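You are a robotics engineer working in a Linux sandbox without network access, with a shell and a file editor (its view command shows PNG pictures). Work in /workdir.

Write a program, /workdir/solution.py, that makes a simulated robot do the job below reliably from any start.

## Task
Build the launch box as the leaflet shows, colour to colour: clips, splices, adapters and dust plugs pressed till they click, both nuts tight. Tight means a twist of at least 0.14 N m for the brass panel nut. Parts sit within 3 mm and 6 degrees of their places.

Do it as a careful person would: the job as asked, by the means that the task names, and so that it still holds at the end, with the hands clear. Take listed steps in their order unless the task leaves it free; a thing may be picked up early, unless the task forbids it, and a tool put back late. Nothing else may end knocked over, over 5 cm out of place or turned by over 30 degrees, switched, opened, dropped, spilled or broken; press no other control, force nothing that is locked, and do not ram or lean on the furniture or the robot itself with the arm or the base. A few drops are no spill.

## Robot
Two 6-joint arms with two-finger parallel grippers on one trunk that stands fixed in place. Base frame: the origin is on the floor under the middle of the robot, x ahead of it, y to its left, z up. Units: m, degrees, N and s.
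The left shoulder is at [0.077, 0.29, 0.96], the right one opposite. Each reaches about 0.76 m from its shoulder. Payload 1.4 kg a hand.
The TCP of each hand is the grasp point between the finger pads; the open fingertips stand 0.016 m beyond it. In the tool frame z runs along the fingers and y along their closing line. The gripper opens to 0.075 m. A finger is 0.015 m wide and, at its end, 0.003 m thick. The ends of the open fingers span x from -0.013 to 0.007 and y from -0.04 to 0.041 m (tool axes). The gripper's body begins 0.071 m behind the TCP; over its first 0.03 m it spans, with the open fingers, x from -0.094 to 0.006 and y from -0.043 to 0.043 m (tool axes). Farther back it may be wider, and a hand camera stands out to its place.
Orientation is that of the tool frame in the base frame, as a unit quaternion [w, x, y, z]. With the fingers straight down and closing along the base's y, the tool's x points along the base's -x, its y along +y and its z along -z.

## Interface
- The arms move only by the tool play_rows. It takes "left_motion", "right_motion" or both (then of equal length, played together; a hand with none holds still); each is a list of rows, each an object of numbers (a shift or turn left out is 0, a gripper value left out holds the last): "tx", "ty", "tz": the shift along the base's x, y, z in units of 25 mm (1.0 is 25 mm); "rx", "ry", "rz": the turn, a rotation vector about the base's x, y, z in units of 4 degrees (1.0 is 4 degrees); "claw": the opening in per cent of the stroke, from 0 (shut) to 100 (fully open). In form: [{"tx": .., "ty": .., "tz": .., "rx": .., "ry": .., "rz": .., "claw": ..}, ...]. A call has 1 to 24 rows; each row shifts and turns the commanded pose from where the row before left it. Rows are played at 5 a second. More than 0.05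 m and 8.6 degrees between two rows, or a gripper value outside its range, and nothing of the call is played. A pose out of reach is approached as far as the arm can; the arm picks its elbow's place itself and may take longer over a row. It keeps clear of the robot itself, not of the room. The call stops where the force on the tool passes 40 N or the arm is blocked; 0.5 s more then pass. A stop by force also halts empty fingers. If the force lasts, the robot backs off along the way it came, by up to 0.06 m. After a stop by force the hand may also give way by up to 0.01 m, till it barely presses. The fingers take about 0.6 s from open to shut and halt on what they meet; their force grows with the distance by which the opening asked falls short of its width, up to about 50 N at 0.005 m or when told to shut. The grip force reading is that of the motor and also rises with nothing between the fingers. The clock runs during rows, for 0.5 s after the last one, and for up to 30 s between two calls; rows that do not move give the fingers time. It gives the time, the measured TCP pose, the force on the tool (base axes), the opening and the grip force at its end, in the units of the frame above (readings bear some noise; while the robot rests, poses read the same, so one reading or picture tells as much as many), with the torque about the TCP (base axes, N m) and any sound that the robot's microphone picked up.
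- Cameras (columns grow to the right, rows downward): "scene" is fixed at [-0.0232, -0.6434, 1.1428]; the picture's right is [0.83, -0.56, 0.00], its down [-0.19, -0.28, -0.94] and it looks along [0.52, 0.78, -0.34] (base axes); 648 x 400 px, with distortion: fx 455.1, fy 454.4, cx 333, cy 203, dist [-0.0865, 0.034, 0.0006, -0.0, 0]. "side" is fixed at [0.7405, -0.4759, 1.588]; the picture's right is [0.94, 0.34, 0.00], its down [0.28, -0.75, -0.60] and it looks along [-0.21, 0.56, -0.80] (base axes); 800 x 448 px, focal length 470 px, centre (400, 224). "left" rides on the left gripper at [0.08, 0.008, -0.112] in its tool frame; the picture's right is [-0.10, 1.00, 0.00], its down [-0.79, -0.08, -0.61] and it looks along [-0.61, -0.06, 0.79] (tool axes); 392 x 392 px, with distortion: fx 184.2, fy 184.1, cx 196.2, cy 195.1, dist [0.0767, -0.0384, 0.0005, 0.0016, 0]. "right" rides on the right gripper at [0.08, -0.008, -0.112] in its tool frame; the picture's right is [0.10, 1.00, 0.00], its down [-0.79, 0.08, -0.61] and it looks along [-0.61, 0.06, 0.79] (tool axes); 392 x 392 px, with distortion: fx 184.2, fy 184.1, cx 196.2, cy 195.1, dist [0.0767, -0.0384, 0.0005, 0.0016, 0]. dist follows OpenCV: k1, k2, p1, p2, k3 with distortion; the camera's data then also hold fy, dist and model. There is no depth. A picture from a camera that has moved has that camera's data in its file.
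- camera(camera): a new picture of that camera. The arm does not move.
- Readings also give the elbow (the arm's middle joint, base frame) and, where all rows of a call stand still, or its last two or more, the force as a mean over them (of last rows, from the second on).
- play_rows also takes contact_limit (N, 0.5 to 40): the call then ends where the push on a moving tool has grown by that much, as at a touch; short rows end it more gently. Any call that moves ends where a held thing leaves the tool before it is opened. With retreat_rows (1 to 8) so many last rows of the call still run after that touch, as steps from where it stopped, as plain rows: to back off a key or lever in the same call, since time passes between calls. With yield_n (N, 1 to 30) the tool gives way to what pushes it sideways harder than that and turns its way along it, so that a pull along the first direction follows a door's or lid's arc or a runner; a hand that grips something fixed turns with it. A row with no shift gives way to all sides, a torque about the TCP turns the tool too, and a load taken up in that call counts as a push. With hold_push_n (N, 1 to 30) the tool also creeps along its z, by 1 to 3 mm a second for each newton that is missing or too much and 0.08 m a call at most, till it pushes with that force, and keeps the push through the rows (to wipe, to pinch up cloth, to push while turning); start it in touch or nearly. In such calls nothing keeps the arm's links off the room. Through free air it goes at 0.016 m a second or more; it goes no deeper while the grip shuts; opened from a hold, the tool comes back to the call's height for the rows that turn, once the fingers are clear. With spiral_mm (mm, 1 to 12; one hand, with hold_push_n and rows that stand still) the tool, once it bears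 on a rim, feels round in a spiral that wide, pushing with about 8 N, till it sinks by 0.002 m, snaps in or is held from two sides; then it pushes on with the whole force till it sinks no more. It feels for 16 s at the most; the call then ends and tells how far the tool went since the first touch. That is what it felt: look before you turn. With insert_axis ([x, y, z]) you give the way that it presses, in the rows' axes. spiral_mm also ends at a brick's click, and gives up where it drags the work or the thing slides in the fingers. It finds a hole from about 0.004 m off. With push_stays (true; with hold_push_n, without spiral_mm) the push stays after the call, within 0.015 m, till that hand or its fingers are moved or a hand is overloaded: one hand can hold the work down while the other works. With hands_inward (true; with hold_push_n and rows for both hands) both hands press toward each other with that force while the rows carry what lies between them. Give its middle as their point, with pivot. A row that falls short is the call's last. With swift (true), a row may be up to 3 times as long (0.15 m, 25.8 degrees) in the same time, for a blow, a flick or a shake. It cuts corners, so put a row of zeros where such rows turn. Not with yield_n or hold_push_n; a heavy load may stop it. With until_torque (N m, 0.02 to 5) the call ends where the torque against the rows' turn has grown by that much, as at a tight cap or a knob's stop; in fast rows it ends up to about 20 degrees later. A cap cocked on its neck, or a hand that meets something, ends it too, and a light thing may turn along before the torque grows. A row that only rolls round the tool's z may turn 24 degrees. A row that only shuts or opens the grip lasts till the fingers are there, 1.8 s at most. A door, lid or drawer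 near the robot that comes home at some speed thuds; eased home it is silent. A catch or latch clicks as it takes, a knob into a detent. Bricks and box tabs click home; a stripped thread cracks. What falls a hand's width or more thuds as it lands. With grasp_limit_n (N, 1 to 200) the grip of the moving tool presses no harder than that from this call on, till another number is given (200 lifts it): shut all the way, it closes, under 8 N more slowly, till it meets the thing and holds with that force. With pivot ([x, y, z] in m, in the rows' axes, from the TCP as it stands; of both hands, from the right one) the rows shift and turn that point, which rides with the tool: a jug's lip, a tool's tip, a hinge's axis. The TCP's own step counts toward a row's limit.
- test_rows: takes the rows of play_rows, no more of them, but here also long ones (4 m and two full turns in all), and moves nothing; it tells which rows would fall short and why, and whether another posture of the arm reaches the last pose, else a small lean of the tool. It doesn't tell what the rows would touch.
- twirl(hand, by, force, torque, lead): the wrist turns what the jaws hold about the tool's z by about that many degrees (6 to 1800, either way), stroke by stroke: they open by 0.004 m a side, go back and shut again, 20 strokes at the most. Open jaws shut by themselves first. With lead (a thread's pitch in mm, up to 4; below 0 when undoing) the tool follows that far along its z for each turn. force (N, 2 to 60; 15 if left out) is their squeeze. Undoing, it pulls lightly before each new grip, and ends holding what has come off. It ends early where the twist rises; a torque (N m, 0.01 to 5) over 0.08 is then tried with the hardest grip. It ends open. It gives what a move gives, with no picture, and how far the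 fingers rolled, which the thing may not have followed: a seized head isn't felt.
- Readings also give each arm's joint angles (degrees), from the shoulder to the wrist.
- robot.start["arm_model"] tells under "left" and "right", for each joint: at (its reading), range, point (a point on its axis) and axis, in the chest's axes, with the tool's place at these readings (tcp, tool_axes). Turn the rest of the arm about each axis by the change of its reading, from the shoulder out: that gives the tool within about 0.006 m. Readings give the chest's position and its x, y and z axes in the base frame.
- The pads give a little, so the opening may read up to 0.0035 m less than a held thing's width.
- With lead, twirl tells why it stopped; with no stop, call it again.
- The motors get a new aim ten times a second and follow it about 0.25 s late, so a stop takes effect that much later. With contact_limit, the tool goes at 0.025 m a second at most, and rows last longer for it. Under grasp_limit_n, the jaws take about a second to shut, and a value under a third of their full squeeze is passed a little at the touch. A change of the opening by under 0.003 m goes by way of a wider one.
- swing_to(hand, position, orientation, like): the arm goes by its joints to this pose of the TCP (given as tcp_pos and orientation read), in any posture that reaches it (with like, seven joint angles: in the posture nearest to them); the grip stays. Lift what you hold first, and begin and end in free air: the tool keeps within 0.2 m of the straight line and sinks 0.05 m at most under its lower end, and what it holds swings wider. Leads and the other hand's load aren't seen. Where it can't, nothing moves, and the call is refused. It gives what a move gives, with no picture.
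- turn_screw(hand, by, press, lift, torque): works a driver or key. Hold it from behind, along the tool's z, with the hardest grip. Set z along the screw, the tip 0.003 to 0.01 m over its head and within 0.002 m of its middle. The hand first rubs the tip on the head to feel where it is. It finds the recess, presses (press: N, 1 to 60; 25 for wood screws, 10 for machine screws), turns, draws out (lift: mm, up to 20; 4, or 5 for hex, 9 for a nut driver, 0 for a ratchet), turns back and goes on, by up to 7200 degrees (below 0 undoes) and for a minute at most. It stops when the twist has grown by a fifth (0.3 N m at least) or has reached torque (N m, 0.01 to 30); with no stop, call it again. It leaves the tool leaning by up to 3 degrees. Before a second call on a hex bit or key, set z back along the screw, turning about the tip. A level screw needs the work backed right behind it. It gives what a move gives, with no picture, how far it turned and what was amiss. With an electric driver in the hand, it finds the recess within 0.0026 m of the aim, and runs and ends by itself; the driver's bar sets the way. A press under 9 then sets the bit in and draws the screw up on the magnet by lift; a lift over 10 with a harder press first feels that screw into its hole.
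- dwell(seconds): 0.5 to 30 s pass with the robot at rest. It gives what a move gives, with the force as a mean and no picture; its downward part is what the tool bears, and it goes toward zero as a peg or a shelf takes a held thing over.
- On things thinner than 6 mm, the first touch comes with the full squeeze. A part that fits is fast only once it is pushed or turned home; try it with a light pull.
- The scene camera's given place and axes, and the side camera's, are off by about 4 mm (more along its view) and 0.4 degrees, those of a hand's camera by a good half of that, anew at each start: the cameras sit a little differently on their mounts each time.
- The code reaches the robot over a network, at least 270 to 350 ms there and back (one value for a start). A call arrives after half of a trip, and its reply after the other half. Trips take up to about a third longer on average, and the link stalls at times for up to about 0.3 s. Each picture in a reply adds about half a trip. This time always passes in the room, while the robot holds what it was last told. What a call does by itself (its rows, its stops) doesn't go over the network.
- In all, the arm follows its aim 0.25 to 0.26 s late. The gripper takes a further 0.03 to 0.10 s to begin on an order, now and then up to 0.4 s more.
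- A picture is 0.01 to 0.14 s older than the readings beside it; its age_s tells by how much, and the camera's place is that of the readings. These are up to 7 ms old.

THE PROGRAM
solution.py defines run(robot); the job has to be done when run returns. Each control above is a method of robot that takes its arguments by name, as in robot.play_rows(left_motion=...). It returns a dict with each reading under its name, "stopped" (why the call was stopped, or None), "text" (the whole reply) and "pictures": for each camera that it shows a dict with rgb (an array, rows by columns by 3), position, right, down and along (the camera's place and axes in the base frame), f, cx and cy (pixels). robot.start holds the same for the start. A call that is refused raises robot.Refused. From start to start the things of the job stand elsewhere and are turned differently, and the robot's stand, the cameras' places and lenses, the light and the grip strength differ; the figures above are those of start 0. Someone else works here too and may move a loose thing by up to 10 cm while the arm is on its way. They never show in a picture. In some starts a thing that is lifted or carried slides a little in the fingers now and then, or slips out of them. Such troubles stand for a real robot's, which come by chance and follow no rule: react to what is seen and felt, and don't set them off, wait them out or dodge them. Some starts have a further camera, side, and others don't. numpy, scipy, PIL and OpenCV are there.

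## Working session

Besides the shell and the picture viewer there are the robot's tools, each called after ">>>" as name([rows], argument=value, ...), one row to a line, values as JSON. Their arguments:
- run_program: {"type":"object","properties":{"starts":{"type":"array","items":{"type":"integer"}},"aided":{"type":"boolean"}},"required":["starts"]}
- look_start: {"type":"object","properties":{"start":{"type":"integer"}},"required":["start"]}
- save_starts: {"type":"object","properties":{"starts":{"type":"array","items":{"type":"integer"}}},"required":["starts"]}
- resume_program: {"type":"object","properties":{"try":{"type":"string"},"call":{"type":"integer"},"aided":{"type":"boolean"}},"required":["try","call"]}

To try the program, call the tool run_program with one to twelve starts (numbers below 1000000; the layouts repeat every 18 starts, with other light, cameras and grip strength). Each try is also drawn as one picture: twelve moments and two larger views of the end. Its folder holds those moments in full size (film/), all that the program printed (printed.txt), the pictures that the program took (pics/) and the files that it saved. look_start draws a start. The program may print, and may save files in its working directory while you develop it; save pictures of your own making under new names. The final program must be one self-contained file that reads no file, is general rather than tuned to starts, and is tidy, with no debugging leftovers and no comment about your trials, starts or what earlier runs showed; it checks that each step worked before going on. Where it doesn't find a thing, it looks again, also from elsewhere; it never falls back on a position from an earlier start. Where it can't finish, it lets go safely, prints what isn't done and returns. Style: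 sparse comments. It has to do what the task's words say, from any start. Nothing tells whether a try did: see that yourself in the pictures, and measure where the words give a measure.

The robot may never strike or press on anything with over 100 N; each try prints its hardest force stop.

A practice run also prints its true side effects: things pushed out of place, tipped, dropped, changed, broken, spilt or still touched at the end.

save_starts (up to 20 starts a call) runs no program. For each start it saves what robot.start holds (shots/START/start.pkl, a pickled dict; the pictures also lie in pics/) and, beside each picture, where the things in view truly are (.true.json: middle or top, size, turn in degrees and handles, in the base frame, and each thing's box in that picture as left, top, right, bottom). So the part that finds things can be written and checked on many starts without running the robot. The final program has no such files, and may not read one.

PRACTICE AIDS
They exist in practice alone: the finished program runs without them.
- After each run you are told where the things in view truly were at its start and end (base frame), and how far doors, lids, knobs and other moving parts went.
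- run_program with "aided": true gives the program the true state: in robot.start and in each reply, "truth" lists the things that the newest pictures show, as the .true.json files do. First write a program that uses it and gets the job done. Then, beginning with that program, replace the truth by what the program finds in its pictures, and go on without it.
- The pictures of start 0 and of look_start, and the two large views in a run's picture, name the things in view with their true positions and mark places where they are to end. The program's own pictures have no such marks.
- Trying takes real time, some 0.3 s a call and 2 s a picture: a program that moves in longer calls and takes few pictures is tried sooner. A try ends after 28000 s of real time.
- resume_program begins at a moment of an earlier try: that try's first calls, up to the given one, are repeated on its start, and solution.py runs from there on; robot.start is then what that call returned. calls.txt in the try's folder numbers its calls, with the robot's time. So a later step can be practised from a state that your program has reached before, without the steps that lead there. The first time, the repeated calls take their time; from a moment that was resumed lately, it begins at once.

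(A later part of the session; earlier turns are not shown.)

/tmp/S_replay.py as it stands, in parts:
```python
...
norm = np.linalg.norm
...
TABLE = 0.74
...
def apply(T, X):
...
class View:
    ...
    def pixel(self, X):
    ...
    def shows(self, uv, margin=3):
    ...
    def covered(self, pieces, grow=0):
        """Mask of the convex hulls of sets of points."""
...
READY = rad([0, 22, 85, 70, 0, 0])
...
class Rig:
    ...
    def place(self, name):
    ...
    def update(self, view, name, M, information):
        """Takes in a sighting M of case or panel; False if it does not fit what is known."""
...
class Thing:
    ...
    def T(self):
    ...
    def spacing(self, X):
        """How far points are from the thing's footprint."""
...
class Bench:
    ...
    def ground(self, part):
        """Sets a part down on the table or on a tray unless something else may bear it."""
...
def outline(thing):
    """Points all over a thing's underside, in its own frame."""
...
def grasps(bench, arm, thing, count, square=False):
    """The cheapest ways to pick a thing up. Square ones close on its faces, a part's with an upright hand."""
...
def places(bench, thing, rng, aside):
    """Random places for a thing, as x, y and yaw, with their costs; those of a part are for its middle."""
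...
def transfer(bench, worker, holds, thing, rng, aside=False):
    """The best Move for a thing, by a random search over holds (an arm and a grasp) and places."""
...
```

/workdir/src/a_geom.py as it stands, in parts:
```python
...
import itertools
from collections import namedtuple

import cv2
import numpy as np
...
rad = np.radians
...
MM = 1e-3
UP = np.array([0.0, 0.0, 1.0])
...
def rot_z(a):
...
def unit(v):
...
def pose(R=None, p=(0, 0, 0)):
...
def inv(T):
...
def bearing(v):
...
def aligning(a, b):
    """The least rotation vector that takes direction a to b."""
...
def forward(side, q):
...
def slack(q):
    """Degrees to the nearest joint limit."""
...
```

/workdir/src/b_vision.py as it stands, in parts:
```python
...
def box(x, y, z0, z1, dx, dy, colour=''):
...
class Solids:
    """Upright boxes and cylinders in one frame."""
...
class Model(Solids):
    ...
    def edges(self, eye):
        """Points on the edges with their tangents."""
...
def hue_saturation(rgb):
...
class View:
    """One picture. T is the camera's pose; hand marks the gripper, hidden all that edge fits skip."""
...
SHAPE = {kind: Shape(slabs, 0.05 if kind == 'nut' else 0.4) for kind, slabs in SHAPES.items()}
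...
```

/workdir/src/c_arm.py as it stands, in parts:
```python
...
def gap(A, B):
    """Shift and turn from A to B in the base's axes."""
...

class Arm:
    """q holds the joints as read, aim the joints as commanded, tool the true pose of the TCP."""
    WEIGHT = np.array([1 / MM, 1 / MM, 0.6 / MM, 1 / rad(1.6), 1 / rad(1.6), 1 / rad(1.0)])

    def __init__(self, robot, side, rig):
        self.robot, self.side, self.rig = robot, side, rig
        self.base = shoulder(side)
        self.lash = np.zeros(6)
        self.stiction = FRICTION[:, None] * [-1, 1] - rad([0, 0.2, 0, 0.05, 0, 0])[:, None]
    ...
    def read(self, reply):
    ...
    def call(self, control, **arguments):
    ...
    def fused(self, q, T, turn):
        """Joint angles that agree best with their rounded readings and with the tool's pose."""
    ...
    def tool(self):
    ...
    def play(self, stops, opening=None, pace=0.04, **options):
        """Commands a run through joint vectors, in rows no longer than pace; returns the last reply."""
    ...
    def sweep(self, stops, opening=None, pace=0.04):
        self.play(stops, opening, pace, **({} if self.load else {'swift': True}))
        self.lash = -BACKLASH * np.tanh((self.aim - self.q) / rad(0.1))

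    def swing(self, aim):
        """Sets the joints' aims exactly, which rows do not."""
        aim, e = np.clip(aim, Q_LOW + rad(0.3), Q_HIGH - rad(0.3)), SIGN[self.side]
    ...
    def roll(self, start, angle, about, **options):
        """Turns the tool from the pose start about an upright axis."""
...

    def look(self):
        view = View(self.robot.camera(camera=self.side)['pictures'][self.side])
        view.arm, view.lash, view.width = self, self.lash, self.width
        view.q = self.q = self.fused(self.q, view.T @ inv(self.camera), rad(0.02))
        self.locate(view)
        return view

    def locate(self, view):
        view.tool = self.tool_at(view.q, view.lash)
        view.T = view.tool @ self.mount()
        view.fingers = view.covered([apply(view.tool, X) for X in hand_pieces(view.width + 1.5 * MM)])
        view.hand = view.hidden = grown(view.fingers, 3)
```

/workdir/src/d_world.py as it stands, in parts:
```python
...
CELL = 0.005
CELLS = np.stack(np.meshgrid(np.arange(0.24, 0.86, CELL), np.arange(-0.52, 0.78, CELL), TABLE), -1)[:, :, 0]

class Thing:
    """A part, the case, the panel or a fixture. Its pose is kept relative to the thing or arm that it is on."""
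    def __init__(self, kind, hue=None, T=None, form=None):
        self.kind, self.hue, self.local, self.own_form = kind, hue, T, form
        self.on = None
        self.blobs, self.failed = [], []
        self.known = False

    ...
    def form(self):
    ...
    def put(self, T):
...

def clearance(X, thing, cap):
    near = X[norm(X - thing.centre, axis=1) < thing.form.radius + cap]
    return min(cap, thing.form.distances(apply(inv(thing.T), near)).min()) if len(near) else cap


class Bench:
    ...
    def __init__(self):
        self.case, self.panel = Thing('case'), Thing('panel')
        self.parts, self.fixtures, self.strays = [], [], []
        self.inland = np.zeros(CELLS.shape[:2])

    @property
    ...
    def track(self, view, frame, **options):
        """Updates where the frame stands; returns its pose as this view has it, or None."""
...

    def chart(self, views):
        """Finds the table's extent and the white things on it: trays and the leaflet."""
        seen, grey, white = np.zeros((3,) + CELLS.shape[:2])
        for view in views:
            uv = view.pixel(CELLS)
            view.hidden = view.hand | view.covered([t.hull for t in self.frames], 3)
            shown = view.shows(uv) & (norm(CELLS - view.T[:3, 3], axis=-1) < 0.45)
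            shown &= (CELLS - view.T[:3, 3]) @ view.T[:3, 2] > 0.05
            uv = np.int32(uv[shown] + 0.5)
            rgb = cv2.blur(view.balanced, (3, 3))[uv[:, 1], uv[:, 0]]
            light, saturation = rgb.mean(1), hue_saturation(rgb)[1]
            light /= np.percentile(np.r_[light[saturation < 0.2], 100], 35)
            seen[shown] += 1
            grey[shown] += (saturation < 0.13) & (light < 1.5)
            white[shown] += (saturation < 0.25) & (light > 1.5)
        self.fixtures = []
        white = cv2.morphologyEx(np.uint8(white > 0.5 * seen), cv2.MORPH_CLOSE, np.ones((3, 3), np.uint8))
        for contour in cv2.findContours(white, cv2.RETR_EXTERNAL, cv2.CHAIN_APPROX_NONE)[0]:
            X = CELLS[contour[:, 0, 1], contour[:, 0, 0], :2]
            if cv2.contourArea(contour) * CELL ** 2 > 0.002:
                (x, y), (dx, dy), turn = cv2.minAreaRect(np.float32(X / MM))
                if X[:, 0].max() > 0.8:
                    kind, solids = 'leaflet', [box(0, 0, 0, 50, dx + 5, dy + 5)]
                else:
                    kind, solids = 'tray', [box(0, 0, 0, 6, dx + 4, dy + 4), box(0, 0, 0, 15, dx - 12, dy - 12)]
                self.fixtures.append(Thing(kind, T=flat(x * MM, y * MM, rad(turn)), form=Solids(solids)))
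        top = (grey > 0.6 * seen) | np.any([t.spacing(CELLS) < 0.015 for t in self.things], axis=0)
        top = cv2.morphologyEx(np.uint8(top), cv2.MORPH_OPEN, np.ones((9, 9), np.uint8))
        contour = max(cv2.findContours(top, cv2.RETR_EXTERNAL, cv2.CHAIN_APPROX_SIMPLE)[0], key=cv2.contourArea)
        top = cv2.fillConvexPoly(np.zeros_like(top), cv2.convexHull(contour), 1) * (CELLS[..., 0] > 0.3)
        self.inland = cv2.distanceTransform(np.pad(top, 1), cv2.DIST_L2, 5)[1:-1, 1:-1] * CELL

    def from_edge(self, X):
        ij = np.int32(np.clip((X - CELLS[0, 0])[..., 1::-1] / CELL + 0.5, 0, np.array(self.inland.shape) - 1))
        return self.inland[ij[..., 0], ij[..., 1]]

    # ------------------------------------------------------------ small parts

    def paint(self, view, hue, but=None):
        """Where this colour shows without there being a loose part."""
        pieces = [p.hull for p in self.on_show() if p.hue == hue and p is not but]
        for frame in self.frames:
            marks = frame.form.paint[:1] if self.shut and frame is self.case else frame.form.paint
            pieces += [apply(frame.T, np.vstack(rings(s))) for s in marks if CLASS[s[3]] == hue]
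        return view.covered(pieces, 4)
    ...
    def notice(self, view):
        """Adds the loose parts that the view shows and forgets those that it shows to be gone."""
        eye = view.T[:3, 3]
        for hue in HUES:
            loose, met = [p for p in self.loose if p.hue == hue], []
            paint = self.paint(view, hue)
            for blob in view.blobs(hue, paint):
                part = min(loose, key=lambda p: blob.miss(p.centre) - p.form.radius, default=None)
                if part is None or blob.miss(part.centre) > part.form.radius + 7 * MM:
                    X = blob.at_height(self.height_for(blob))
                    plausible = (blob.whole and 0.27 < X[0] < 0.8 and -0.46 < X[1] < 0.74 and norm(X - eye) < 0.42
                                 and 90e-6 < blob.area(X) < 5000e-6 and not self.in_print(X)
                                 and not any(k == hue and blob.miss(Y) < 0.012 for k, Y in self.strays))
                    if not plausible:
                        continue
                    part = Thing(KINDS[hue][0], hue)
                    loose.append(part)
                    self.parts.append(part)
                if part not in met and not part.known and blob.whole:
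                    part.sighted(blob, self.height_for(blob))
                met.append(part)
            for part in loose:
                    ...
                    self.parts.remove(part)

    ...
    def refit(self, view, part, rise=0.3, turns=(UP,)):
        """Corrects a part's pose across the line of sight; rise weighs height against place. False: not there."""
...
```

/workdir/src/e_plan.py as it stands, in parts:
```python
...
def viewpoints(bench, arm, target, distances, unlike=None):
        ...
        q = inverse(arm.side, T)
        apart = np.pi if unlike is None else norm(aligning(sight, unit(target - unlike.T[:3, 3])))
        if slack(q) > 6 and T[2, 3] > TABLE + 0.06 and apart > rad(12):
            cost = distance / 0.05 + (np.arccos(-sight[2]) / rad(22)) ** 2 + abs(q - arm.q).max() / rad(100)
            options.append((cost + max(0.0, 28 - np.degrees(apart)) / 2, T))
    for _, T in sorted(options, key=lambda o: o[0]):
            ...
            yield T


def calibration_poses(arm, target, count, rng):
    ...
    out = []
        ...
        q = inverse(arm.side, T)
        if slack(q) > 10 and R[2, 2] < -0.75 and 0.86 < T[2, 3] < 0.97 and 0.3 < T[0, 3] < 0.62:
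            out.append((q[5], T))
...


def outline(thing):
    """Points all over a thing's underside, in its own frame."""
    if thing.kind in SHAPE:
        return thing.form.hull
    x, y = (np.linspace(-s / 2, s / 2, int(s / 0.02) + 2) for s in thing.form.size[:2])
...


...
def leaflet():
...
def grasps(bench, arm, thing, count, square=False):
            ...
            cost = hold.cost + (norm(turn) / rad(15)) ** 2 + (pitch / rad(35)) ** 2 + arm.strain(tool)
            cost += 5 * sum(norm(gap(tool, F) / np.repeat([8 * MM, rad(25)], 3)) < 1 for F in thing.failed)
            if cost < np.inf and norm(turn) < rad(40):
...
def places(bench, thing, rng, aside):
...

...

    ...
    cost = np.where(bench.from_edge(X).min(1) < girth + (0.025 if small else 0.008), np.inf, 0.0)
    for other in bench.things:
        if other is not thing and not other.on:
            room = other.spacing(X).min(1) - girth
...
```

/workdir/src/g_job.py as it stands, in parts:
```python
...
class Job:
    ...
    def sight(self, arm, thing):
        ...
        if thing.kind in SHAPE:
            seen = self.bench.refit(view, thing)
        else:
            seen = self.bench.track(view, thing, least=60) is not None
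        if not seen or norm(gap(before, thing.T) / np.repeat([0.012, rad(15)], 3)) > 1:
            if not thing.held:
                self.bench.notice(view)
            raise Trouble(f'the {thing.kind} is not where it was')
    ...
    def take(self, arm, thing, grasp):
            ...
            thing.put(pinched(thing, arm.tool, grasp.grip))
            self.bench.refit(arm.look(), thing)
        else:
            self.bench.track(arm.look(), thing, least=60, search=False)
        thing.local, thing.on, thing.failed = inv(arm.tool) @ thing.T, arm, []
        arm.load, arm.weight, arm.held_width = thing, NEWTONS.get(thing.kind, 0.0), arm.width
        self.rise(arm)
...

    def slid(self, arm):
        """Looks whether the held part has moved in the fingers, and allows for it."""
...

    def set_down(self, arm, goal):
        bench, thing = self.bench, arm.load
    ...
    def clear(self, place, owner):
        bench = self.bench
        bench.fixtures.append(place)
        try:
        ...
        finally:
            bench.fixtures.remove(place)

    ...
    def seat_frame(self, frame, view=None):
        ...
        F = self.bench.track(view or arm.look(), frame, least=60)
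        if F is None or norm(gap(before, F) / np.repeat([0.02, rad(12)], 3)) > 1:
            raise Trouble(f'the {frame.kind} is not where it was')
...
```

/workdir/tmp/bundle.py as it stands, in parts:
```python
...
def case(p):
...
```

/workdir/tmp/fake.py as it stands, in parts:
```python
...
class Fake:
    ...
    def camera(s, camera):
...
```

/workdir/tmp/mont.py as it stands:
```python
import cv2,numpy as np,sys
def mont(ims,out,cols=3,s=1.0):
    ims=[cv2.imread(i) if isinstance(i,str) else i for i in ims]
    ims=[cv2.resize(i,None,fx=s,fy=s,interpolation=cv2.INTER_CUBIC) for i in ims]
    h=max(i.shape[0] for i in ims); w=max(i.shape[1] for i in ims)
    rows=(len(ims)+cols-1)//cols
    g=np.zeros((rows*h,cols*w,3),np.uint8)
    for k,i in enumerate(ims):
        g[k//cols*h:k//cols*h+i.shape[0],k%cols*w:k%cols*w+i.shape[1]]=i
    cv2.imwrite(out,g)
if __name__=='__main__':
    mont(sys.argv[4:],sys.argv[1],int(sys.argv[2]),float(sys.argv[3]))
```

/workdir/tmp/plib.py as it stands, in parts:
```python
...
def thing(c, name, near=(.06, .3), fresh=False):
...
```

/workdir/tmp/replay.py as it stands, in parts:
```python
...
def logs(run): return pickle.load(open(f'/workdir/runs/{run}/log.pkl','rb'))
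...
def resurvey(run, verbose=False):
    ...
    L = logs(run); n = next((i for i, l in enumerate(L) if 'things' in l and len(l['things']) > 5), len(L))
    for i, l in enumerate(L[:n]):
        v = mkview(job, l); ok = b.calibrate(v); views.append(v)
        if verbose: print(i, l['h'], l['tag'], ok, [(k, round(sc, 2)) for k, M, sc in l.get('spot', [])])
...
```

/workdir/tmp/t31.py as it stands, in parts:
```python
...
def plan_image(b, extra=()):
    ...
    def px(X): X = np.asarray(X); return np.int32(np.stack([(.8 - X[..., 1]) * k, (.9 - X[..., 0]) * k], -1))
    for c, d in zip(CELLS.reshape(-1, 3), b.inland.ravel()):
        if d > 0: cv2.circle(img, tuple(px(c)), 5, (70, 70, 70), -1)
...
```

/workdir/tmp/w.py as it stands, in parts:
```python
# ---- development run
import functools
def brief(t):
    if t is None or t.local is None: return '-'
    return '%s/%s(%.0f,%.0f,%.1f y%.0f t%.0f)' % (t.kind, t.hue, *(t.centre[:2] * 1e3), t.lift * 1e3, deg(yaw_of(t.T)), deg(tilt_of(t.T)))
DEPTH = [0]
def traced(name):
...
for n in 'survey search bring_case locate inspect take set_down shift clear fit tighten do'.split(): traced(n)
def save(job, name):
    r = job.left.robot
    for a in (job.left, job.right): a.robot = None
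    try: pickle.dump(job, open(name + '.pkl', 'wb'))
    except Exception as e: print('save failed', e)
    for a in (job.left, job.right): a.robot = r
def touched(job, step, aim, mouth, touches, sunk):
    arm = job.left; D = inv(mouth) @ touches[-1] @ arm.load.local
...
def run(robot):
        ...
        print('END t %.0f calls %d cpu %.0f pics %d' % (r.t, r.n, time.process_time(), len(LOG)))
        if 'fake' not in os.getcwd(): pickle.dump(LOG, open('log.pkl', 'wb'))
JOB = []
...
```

View /workdir/tmp/a.png

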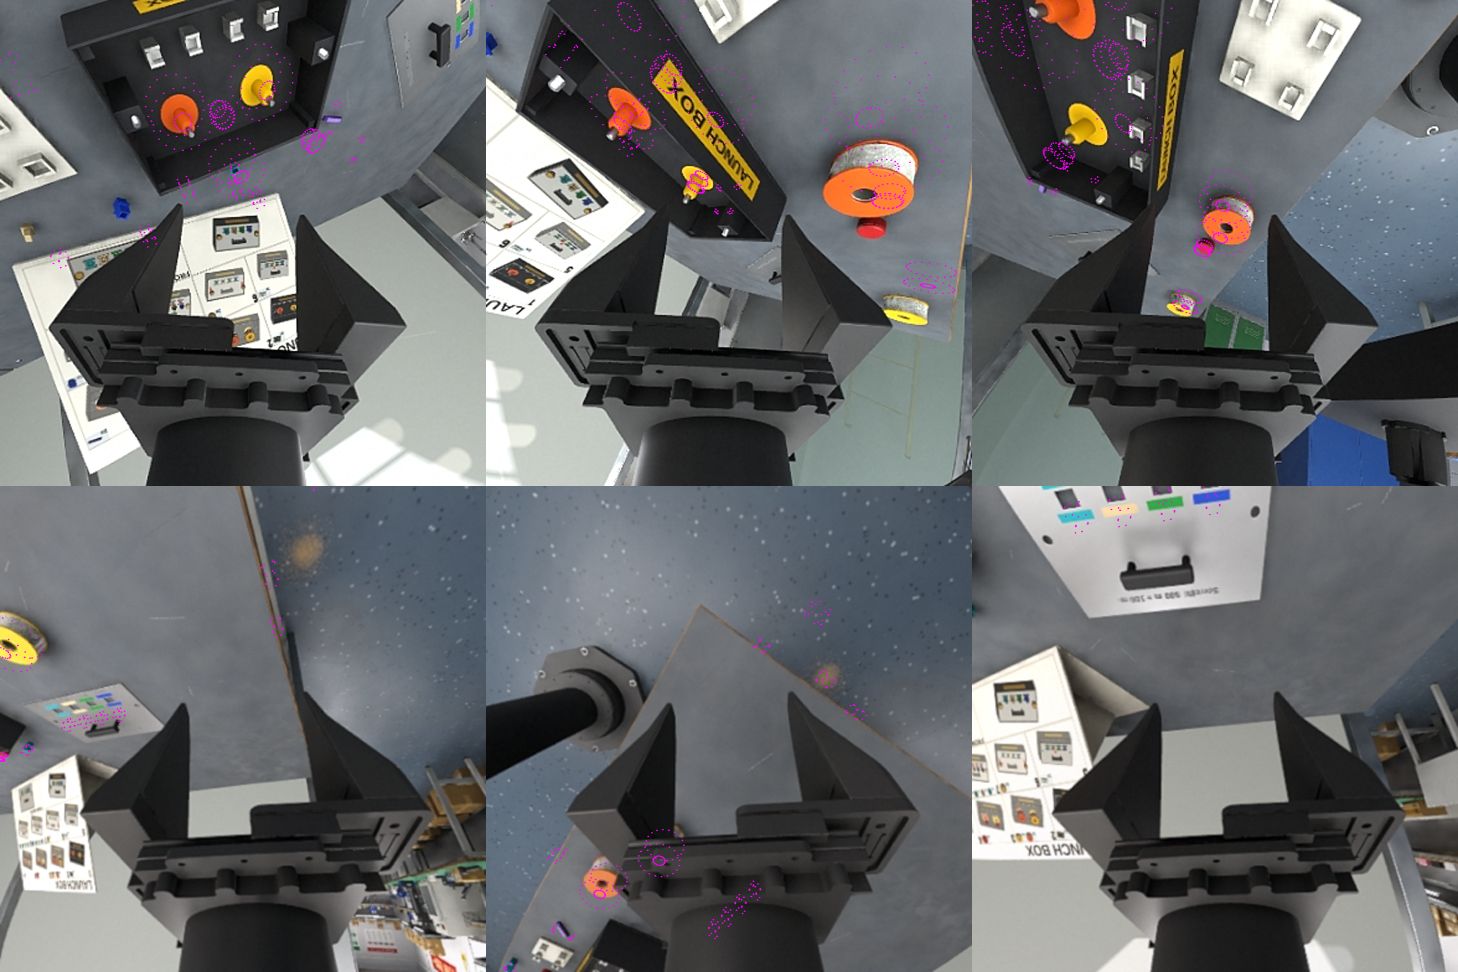

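```bash
cd /workdir; grep -e '!' -e Trying runs/025_start5/printed.txt | head -5 | cut -c1-250; for s in 2 3 8 12 15; do grep -h -e '!' runs/025_start$s/printed.txt | head -5| cut -c1-250; done; cd tmp; cat > t33.py <<'P'
from replay import *
L = logs('025_start5')
for i in range(32, 42): l = L[i]; print(i, l['n'], '%.1f' % l['t'], np.degrees(l['q']), 'age', l['pic'].get('age_s'), 'lash', np.degrees(l['lash']))
L = logs('025_start12')
for i in range(5, 9): l = L[i]; print(i, l['n'], '%.1f' % l['t'], np.degrees(l['q']), 'age', l['pic'].get('age_s'))
P
python3 t33.py; sed -n 72,84p ../runs/025_start5/calls.txt
```

```text
Trying again: a pose is out of reach.
Trying again: a pose is out of reach.
Trying again: a pose is out of reach.
Trying again: no way to move the clip.
Trying again: no way to move the clip.
  ! 308 play_rows stopped in row 11 (left hand): the held thing left the tool; the commanded pose is now the measured one []
32 69 130.8 [ 1.02 52.08 42.15 69.99  1.3   2.49] age 0.098 lash [ 0.15 -0.04  0.    0.   -0.04 -0.03]
33 71 134.1 [29.94 47.32 56.14 52.19  0.46  1.83] age 0.09 lash [-0.17  0.04 -0.    0.   -0.05 -0.03]
34 73 138.5 [ 26.88  50.03  63.15  60.99 -18.62 102.31] age 0.084 lash [ 0.17 -0.04  0.   -0.    0.05 -0.03]
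35 75 140.9 [32.19 49.81 58.19 60.55  6.33 78.06] age 0.102 lash [-0.17  0.04  0.    0.   -0.04  0.03]
36 77 143.6 [30.95 65.32 28.59 61.35 -6.12 48.97] age 0.1 lash [0.17 0.04 0.   0.   0.05 0.03]
37 79 146.6 [52.27 61.41 45.21 41.37 19.17 -3.51] age 0.082 lash [-0.16 -0.04  0.   -0.   -0.05  0.03]
38 81 149.9 [ 50.33  56.16  51.57  56.26  -1.26 -51.61] age 0.107 lash [ 0.16  0.04  0.   -0.    0.04  0.03]
39 83 152.4 [ 51.25  53.66  61.22  45.1   20.21 -71.56] age 0.081 lash [-0.17  0.04  0.   -0.   -0.05  0.03]
40 85 154.9 [ 39.87  41.41  79.31  41.87  -4.65 -91.03] age 0.092 lash [ 0.14  0.04 -0.    0.    0.05  0.03]
41 87 157.5 [ 54.4   45.95  69.09  48.99  16.6  -98.17] age 0.11 lash [-0.12 -0.04  0.   -0.   -0.05  0.03]
5 13 24.1 [20.28 54.37 44.5  37.79 -1.18  0.29] age 0.043
6 15 27.5 [  3.08  39.4   68.89  69.35  -0.69 -34.79] age 0.03
7 17 30.6 [-4.52 60.17 27.96 58.27 -0.81 -0.78] age 0.045
8 19 35.9 [37.65 47.3  51.72 70.68  5.23 39.44] age 0.021
72 138.5 s play_rows
73 138.8 s camera
74 140.9 s play_rows
75 141.3 s camera
76 143.6 s play_rows
77 144.0 s camera
78 146.6 s play_rows
79 147.0 s camera
80 149.9 s play_rows
81 150.3 s camera
82 152.4 s play_rows
83 152.8 s camera
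84 154.9 s play_rows
```

```bash
cd /workdir/tmp; cat > t34.py <<'P'
from replay import *
from mont import mont
import os
G = np.stack(np.meshgrid(np.arange(0.16, 0.86, .002), np.arange(-0.6, 0.85, .002), TABLE), -1)[:, :, 0]
ims = []
for s in (2, 3, 8, 12, 15, 5):
    f = f'/tmp/views{s}.pkl'
    job, views, L = resurvey(f'025_start{s}'); views = views[:42]; st = []
    for v in views:
        uv = v.pixel(G); v.hidden = v.hand | v.covered([t.hull for t in job.bench.frames], 3)
        sh = v.shows(uv) & (norm(G - v.T[:3, 3], axis=-1) < .45) & ((G - v.T[:3, 3]) @ v.T[:3, 2] > .05)
        im = cv2.remap(np.float32(v.balanced), np.float32(uv[..., 0]), np.float32(uv[..., 1]), cv2.INTER_LINEAR); im[~sh] = np.nan; st.append(im)
    im = np.nan_to_num(np.nanmedian(st, 0)); ims.append(np.uint8(np.clip(im * 1.3, 0, 255)).transpose(1, 0, 2)[::-1, ::-1, ::-1].copy())
mont(ims, 'a.png', 2, 1)
P
python3 t34.py 2>/dev/null
```

```text
(no output)
```

View /workdir/tmp/a.png

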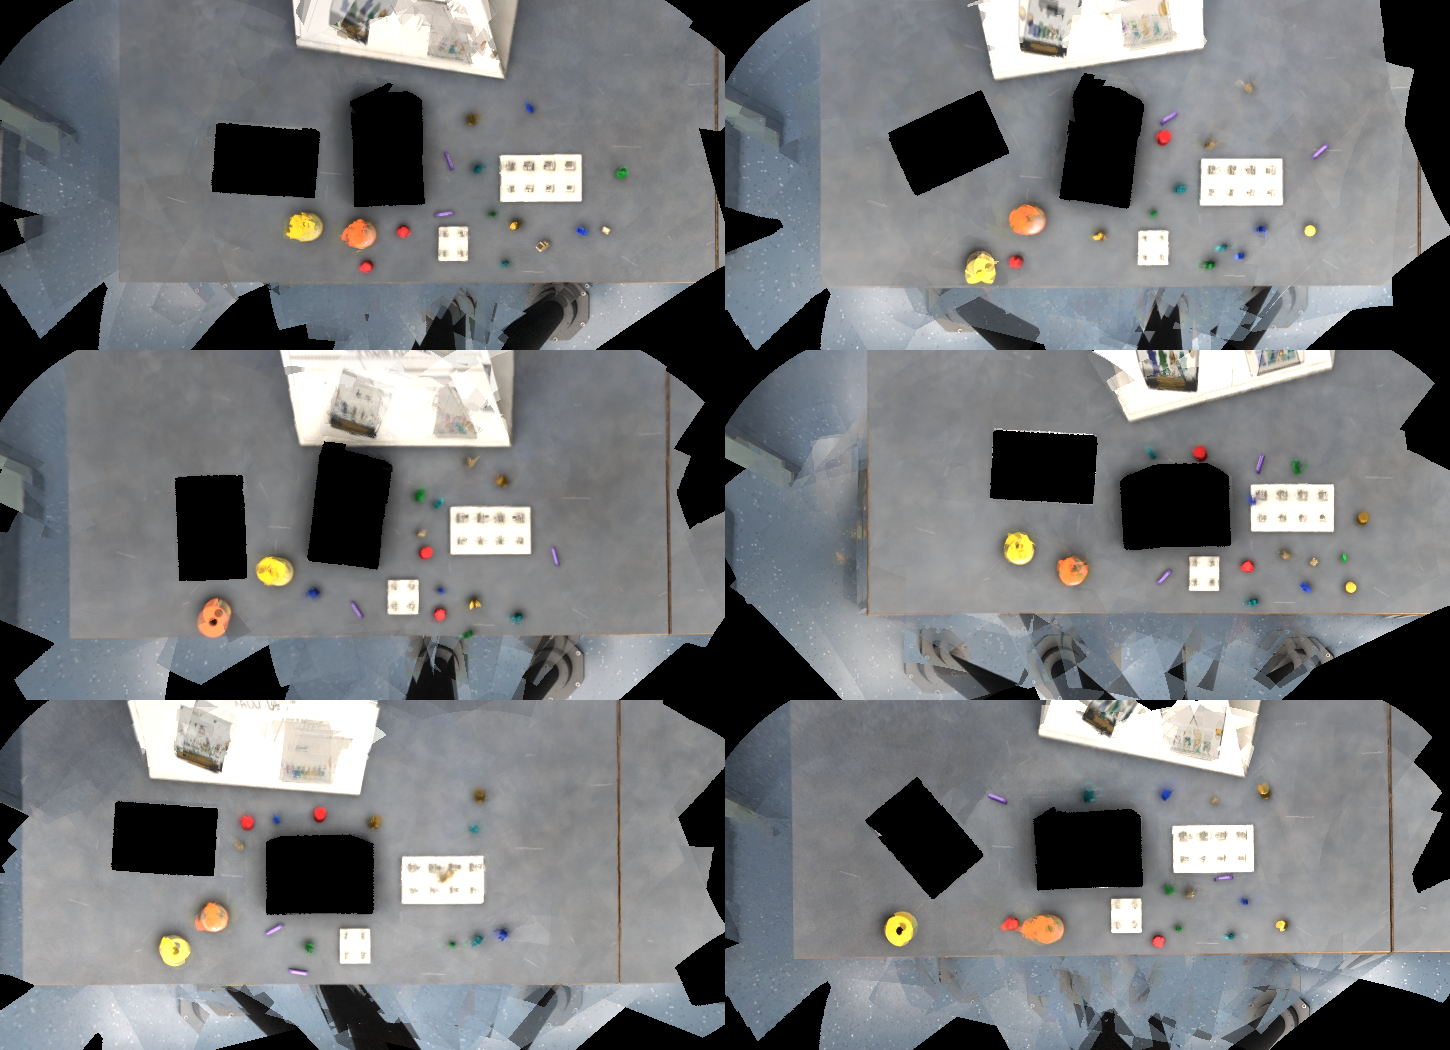

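```bash
cd /workdir; cat > tmp/ed.py <<'P'
def sub(f,a,b):
    f='/workdir/'+f; s=open(f).read(); assert s.count(a)==1,(f,s.count(a),a); open(f,'w').write(s.replace(a,b))
def cut(f,a,b,new):
    "replace from the start of a up to (not including) b"
    f='/workdir/'+f; s=open(f).read(); assert s.count(a)==1,(f,s.count(a),a); i=s.index(a); j=s.index(b,i+len(a)) if b else len(s); open(f,'w').write(s[:i]+new+s[j:])
A,B,C,D,E,G='src/a_geom.py src/b_vision.py src/c_arm.py src/d_world.py src/e_plan.py src/g_job.py'.split()
P
cd tmp; python3 - <<'P'
from ed import *
cut(D,'    def chart(self, views):','    # ------------------------------------------------------------ small parts','''    def chart(self, views):
        """Finds the table's extent and the white things on it: trays and the leaflet."""
        seen, tint, white = np.zeros((3,) + CELLS.shape[:2])
        for view in views:
            uv = view.pixel(CELLS)
            view.hidden = view.hand | view.covered([t.hull for t in self.frames], 3)
            shown = view.shows(uv) & (norm(CELLS - view.T[:3, 3], axis=-1) < 0.45)
            shown &= (CELLS - view.T[:3, 3]) @ view.T[:3, 2] > 0.05
            uv = np.int32(uv[shown] + 0.5)
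            rgb = cv2.blur(view.balanced, (3, 3))[uv[:, 1], uv[:, 0]]
            light, saturation = rgb.mean(1), hue_saturation(rgb)[1]
            seen[shown] += 1
            tint[shown] += (rgb[:, 2] - rgb[:, 0]) / (light + 6)
            white[shown] += (saturation < 0.25) & (light > 1.5 * np.percentile(np.r_[light[saturation < 0.2], 100], 35))
        tint = np.ma.array(tint / np.maximum(seen, 1), mask=seen == 0)
        x, y = CELLS[0, :, 0], CELLS[:, 0, 1]
        ahead, across = np.ma.median(tint[abs(y - 0.1) < 0.4], 0), np.ma.median(tint[:, abs(x - 0.55) < 0.18], 1)
        off = [abs(p - np.ma.median(ahead)).filled(1) > 0.07 for p in (ahead, across)]
        self.edges = np.array([max([x[0], *x[off[0] & (x < 0.42)]]), min([y[-1], *y[off[1] & (y > 0.45)]])])
        self.fixtures = []
        white = cv2.morphologyEx(np.uint8((white > 0.5 * seen) & (self.from_edge(CELLS) > 0)), cv2.MORPH_CLOSE, np.ones((3, 3)))
        for contour in cv2.findContours(white, cv2.RETR_EXTERNAL, cv2.CHAIN_APPROX_NONE)[0]:
            if cv2.contourArea(contour) * CELL ** 2 > 0.002:
                hull = cv2.approxPolyDP(cv2.convexHull(contour), 2, True)[:, 0]
                self.fixtures.append(fixture(CELLS[contour[:, 0, 1], contour[:, 0, 0]], CELLS[hull[:, 1], hull[:, 0]]))

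    def from_edge(self, X):
        return np.minimum(X[..., 0] - self.edges[0], self.edges[1] - X[..., 1])

''')
sub(D,"        self.inland = np.zeros(CELLS.shape[:2])\n","        self.edges = None\n")
sub(D,'''def clearance(X, thing, cap):''','''def fixture(X, corners):
    """A tray or the leaflet as a box round the points X, along the longest of its sides that is seen whole."""
    sides = [b - a for a, b in zip(corners, np.roll(corners, 1, 0)) if (a + b)[0] < 2 * CELLS[0, -8, 0]]
    R = rot_z(bearing(max(sides, key=norm, default=UP)))
    low, high = (X @ R).min(0), (X @ R).max(0)
    dx, dy, _ = (high - low) / MM + 4
    if X[:, 0].max() > 0.8:
        kind, solids = 'leaflet', [box(0, 0, 0, 50, dx, dy)]
    else:
        kind, solids = 'tray', [box(0, 0, 0, 6, dx, dy), box(0, 0, 0, 15, dx - 16, dy - 16)]
    return Thing(kind, T=pose(R, R @ (low + high) / 2), form=Solids(solids))


def clearance(X, thing, cap):''')
sub(D,"np.arange(0.24, 0.86, CELL)","np.arange(0.24, 0.88, CELL)")
sub(D,"blob.whole and 0.27 < X[0] < 0.8 and -0.46 < X[1] < 0.74 and norm(X - eye) < 0.42","blob.whole and self.from_edge(X) > 0 and X[0] < 0.8 and X[1] > -0.55 and norm(X - eye) < 0.42")
cut(C,"    def look(self):","    def locate(self, view)",'''    def look(self):
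        """A picture taken with the arm at rest."""
        for _ in range(5):
            view, before = View(self.robot.camera(camera=self.side)['pictures'][self.side]), self.q
            view.q = self.q = self.traced(view.T @ inv(self.camera))
            if norm(gap(forward(self.side, before), forward(self.side, self.q)) / np.repeat([0.6 * MM, rad(0.25)], 3)) < 1:
                break
            self.call('dwell', seconds=0.5)
        view.arm, view.lash, view.width = self, self.lash, self.width
        self.locate(view)
        return view

''')
sub(C,"self.traced(view.T @ inv(self.camera))","self.fused(self.q, view.T @ inv(self.camera), rad(0.02))")
sub(C,"if norm(gap(forward(self.side, before), forward(self.side, self.q)) / np.repeat([0.6 * MM, rad(0.25)], 3)) < 1:","if apart(forward(self.side, before) @ self.camera, view.T, 0.6 * MM, 0.3) < 1:")
sub(C,"class Arm:",'''def apart(A, B, shift, degrees):
    return norm(gap(A, B) / np.repeat([shift, rad(degrees)], 3))


class Arm:''')
sub(C,'''        self.play(stops, opening, pace, **({} if self.load else {'swift': True}))
''','''        self.play(stops, opening, pace, **({} if self.load else {'swift': True}))
        for _ in range(3):
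            if abs(self.aim - self.q).max() > rad(2.5):
                self.call('dwell', seconds=0.5)
''')
sub(E,"sum(norm(gap(tool, F) / np.repeat([8 * MM, rad(25)], 3)) < 1 for F","sum(apart(tool, F, 8 * MM, 25) < 1 for F")
sub(G,"norm(gap(before, thing.T) / np.repeat([0.012, rad(15)], 3)) > 1","apart(before, thing.T, 0.012, 15) > 1")
sub(G,"norm(gap(before, F) / np.repeat([0.02, rad(12)], 3)) > 1","apart(before, F, 0.02, 12) > 1")
# viewpoints away from full stretch
sub(E,'''        apart = np.pi if unlike is None else norm(aligning(sight, unit(target - unlike.T[:3, 3])))
        if slack(q) > 6 and T[2, 3] > TABLE + 0.06 and apart > rad(12):
''','''        angle = np.pi if unlike is None else norm(aligning(sight, unit(target - unlike.T[:3, 3])))
        if slack(q) > 6 and q[2] > rad(34) and T[2, 3] > TABLE + 0.06 and angle > rad(12):
''')
sub(E,"28 - np.degrees(apart)","28 - np.degrees(angle)")
sub(E,"if slack(q) > 10 and R[2, 2] < -0.75 and","if slack(q) > 10 and q[2] > rad(42) and R[2, 2] < -0.75 and")
# differential slide check
cut(G,"    def slid(self, arm):","    def set_down",'''    def in_hand(self, view, part):
        """The held part's pose in the tool's frame as the view has it, or None."""
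        twin = copy(part)
        return twin.local if self.bench.refit(view, twin, rise=3, turns=[view.tool[:3, 1]]) else None

    def slid(self, arm):
        """Looks whether the held part has moved in the fingers since it was taken, and allows for it."""
        view, part = arm.look(), arm.load
        now = self.in_hand(view, part)
        if now is None or part.taken is None:
            return view, now is None
        middle = pose(p=part.form.middle)
        if apart(part.taken @ middle, now @ middle, 1.2 * MM, 6) < 1:
            return view, False
        part.local, part.taken = now @ inv(part.taken) @ part.local, now
        return view, True

''')
sub(G,'''            self.bench.refit(arm.look(), thing)
        else:
            self.bench.track(arm.look(), thing, least=60, search=False)
        thing.local, thing.on, thing.failed = inv(arm.tool) @ thing.T, arm, []
''','''            self.bench.refit(view, thing)
        else:
            self.bench.track(view, thing, least=60, search=False)
        thing.local, thing.on, thing.failed = inv(arm.tool) @ thing.T, arm, []
        thing.taken = self.in_hand(view, thing) if thing.kind in SHAPE else None
''')
sub(G,'''        if thing.kind in SHAPE:
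            thing.put(pinched''','''        view = arm.look()
        if thing.kind in SHAPE:
            thing.put(pinched''')
sub(D,"        self.on = None\n","        self.on = self.taken = None\n")
sub(A,"from collections import namedtuple\n","from collections import namedtuple\nfrom copy import copy\n")
P
grep -n "is not but\|is not part" ../src/d_world.py
```

```text
265:        pieces = [p.hull for p in self.on_show() if p.hue == hue and p is not but]
322:        others = [p.hull for p in self.loose if p.hue == part.hue and p is not part]
358:        under = [t for t in self.things if t is not part and t.spacing(part.centre) < 3 * MM]
```

```bash
cd /workdir/tmp; python3 - <<'P'
from ed import *
sub(G,'''        twin = copy(part)
        return twin.local if self.bench.refit(view, twin, rise=3, turns=[view.tool[:3, 1]]) else None
''','''        kept = part.local
        seen = self.bench.refit(view, part, rise=3, turns=[view.tool[:3, 1]])
        found, part.local = part.local, kept
        return found if seen else None
''')
sub(A,"from copy import copy\n","")
sub('tmp/t31.py',"zip(CELLS.reshape(-1, 3), b.inland.ravel())","zip(CELLS.reshape(-1, 3), b.from_edge(CELLS).ravel())")
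sub('tmp/replay.py',"    for i, l in enumerate(L[:n]):\n","    for i, l in enumerate(L[:min(n, 36)]):\n")
P
cat > t35.py <<'P'
from replay import *
from t31 import plan_image
from mont import mont
import time
ims = []
for s in (2, 3, 5, 8, 12, 15):
    job, views, L = resurvey(f'025_start{s}'); b = job.bench; print(s, b.edges)
    for a in (job.left, job.right): a.q = a.aim = READY
    pickle.dump((job.rig, b), open(f'/tmp/bench{s}.pkl', 'wb'))
    holds = [(arm, g) for arm in (job.left, job.right) for g in grasps(b, arm, b.case, 40)]
    m = transfer(b, job.left, holds, b.case, job.rng); place = Thing('place', T=m.goal, form=b.case.form); print('  case move cost %.1f' % m.cost); b.fixtures.append(place); ex = []
    for t in b.loose:
        if place.spacing(apply(t.T, outline(t))).min() < .012:
            b.ground(t); holds = [(arm, g) for arm in (job.left, job.right) for g in grasps(b, arm, t, 40)]; sp, c = places(b, t, job.rng, True); print('  ', t.kind, len(holds), len(sp), c[:3])
            try: m = transfer(b, job.left, holds, t, job.rng, True); ex.append(Thing(t.kind, t.hue, m.goal)); print('    cost', m.cost)
            except Trouble as e: print('   ', e)
    ims.append(plan_image(b, ex))
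mont(ims, 'a.png', 2, .36)
P
python3 t35.py
```

```text
2 [0.29 0.62]
  case move cost 10.3
3 [0.28 0.66]
  case move cost 8.8
   spool 46 702 [0. 0. 0.]
    cost 0.3364323001427324
5 [0.35 0.72]
  case move cost 11.2
   clip 0 796 [0.01 0.02 0.02]
    no way to move the clip
   spool 55 342 [0.24 0.27 0.28]
    cost 0.7101017113324074
8 [0.28 0.72]
  case move cost 8.0
   spool 47 593 [0. 0. 0.]
    cost 0.4313133475185338
12 [0.34 0.56]
  case move cost 4.8
15 [0.29 0.45]
  case move cost 8.3
   splice 0 223 [3. 3. 3.]
    no way to move the splice
```

View /workdir/tmp/a.png

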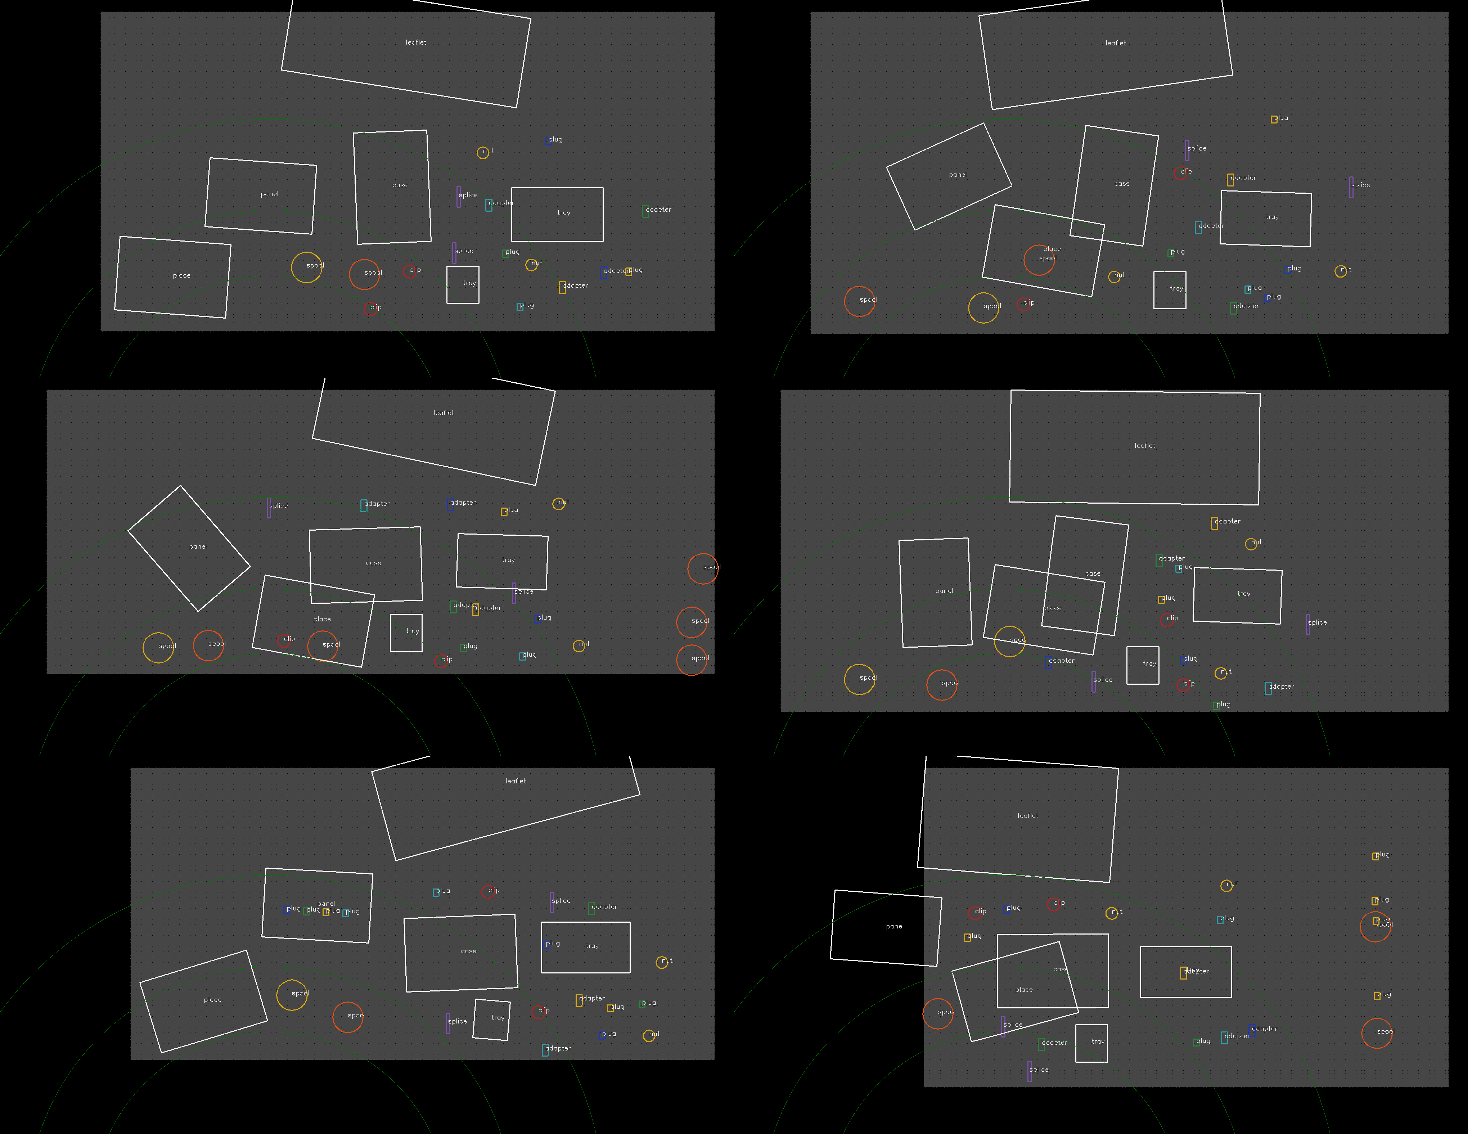

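```bash
cd /workdir/tmp; python3 - <<'P'
from ed import *
cut(D,"        off = [abs(p","        self.fixtures = []\n        white","""        near, left = (np.where((p - np.ma.median(ahead)).filled(1) > 0.06, 1, -1) for p in (ahead, across[::-1]))
        self.edges = np.array([x[np.cumsum(near).argmax()], y[::-1][np.cumsum(left).argmax()]])
""")
cut(D,"                hull = cv2.approxPolyDP","    def from_edge","""                self.fixtures.append(fixture(CELLS[contour[:, 0, 1], contour[:, 0, 0]]))

""")
cut(D,"def fixture(X, corners):","def clearance(",'''def fixture(X):
    """A tray or the leaflet as a box round its outline X. Only the leaflet's near side lies on the table."""
    leaflet = X[:, 0].max() > 0.8

    def bulk(R):
        return (X @ R)[:, 0].mean() - (X @ R)[:, 0].min() if leaflet else np.ptp(X @ R, axis=0)[:2].prod()

    R = min((rot_z(a) for a in rad(range(-45, 45))), key=bulk)
    low, high = (X @ R).min(0), (X @ R).max(0)
    dx, dy, _ = (high - low) / MM + 4
    solids = [box(0, 0, 0, 50, dx, dy)] if leaflet else [box(0, 0, 0, 6, dx, dy), box(0, 0, 0, 15, dx - 16, dy - 16)]
    return Thing('leaflet' if leaflet else 'tray', T=pose(R, R @ (low + high) / 2), form=Solids(solids))


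''')
sub(D,"self.parts, self.fixtures, self.strays = [], [], []","self.parts, self.fixtures, self.reserved, self.strays = [], [], [], []")
sub(E,"    for other in bench.things:\n        if other is not thing and not other.on:","    for other in bench.things + bench.reserved:\n        if other is not thing and not other.on:")
sub(G,"bench.fixtures.append(place)","bench.reserved.append(place)")
sub(G,"bench.fixtures.remove(place)","bench.reserved.remove(place)")
sub('tmp/t35.py',"b.fixtures.append(place); ex = []","b.reserved.append(place); ex = [place]")
sub('tmp/w.py',"def save(job, name):\n","""def save(job, name):
    if 'S' not in sys.modules or sys.modules['S'].Job is not Job:
        import types
        m = sys.modules['S'] = types.ModuleType('S'); m.__dict__.update(globals())
        for v in list(globals().values()):
            if isinstance(v, type) and v.__module__ == __name__: v.__module__ = 'S'
""")
sub('tmp/w.py',"# ---- development run\nimport functools\n","""# ---- development run
import functools, builtins
TRACE = sys.stdout if 'fake' in os.getcwd() else open('trace.txt', 'w')
def print(*a): builtins.print(*a, file=TRACE, flush=True)
""")
sub('tmp/w.py',"        if 'fake' not in os.getcwd(): pickle","        builtins.print('troubles', len(NT), 'last', r.tag)\n        if 'fake' not in os.getcwd(): pickle")
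P
python3 t35.py
```

```text
2 [0.29 0.62]
  case move cost 10.3
3 [0.28 0.66]
  case move cost 8.8
   spool 65 703 [0. 0. 0.]
    cost 0.33525767806160106
5 [0.34 0.72]
  case move cost 11.0
   clip 53 840 [0.01 0.02 0.02]
    cost 0.40634394779007815
   spool 72 376 [0.22 0.23 0.23]
    cost 0.5900921442281556
8 [0.28 0.71]
  case move cost 8.0
   spool 47 582 [0. 0. 0.]
    cost 0.3513217723779104
12 [0.33 0.59]
  case move cost 5.0
15 [0.29 0.78]
  case move cost 8.3
   splice 40 589 [0.23 0.24 0.28]
    cost 1.6025904856876598
```

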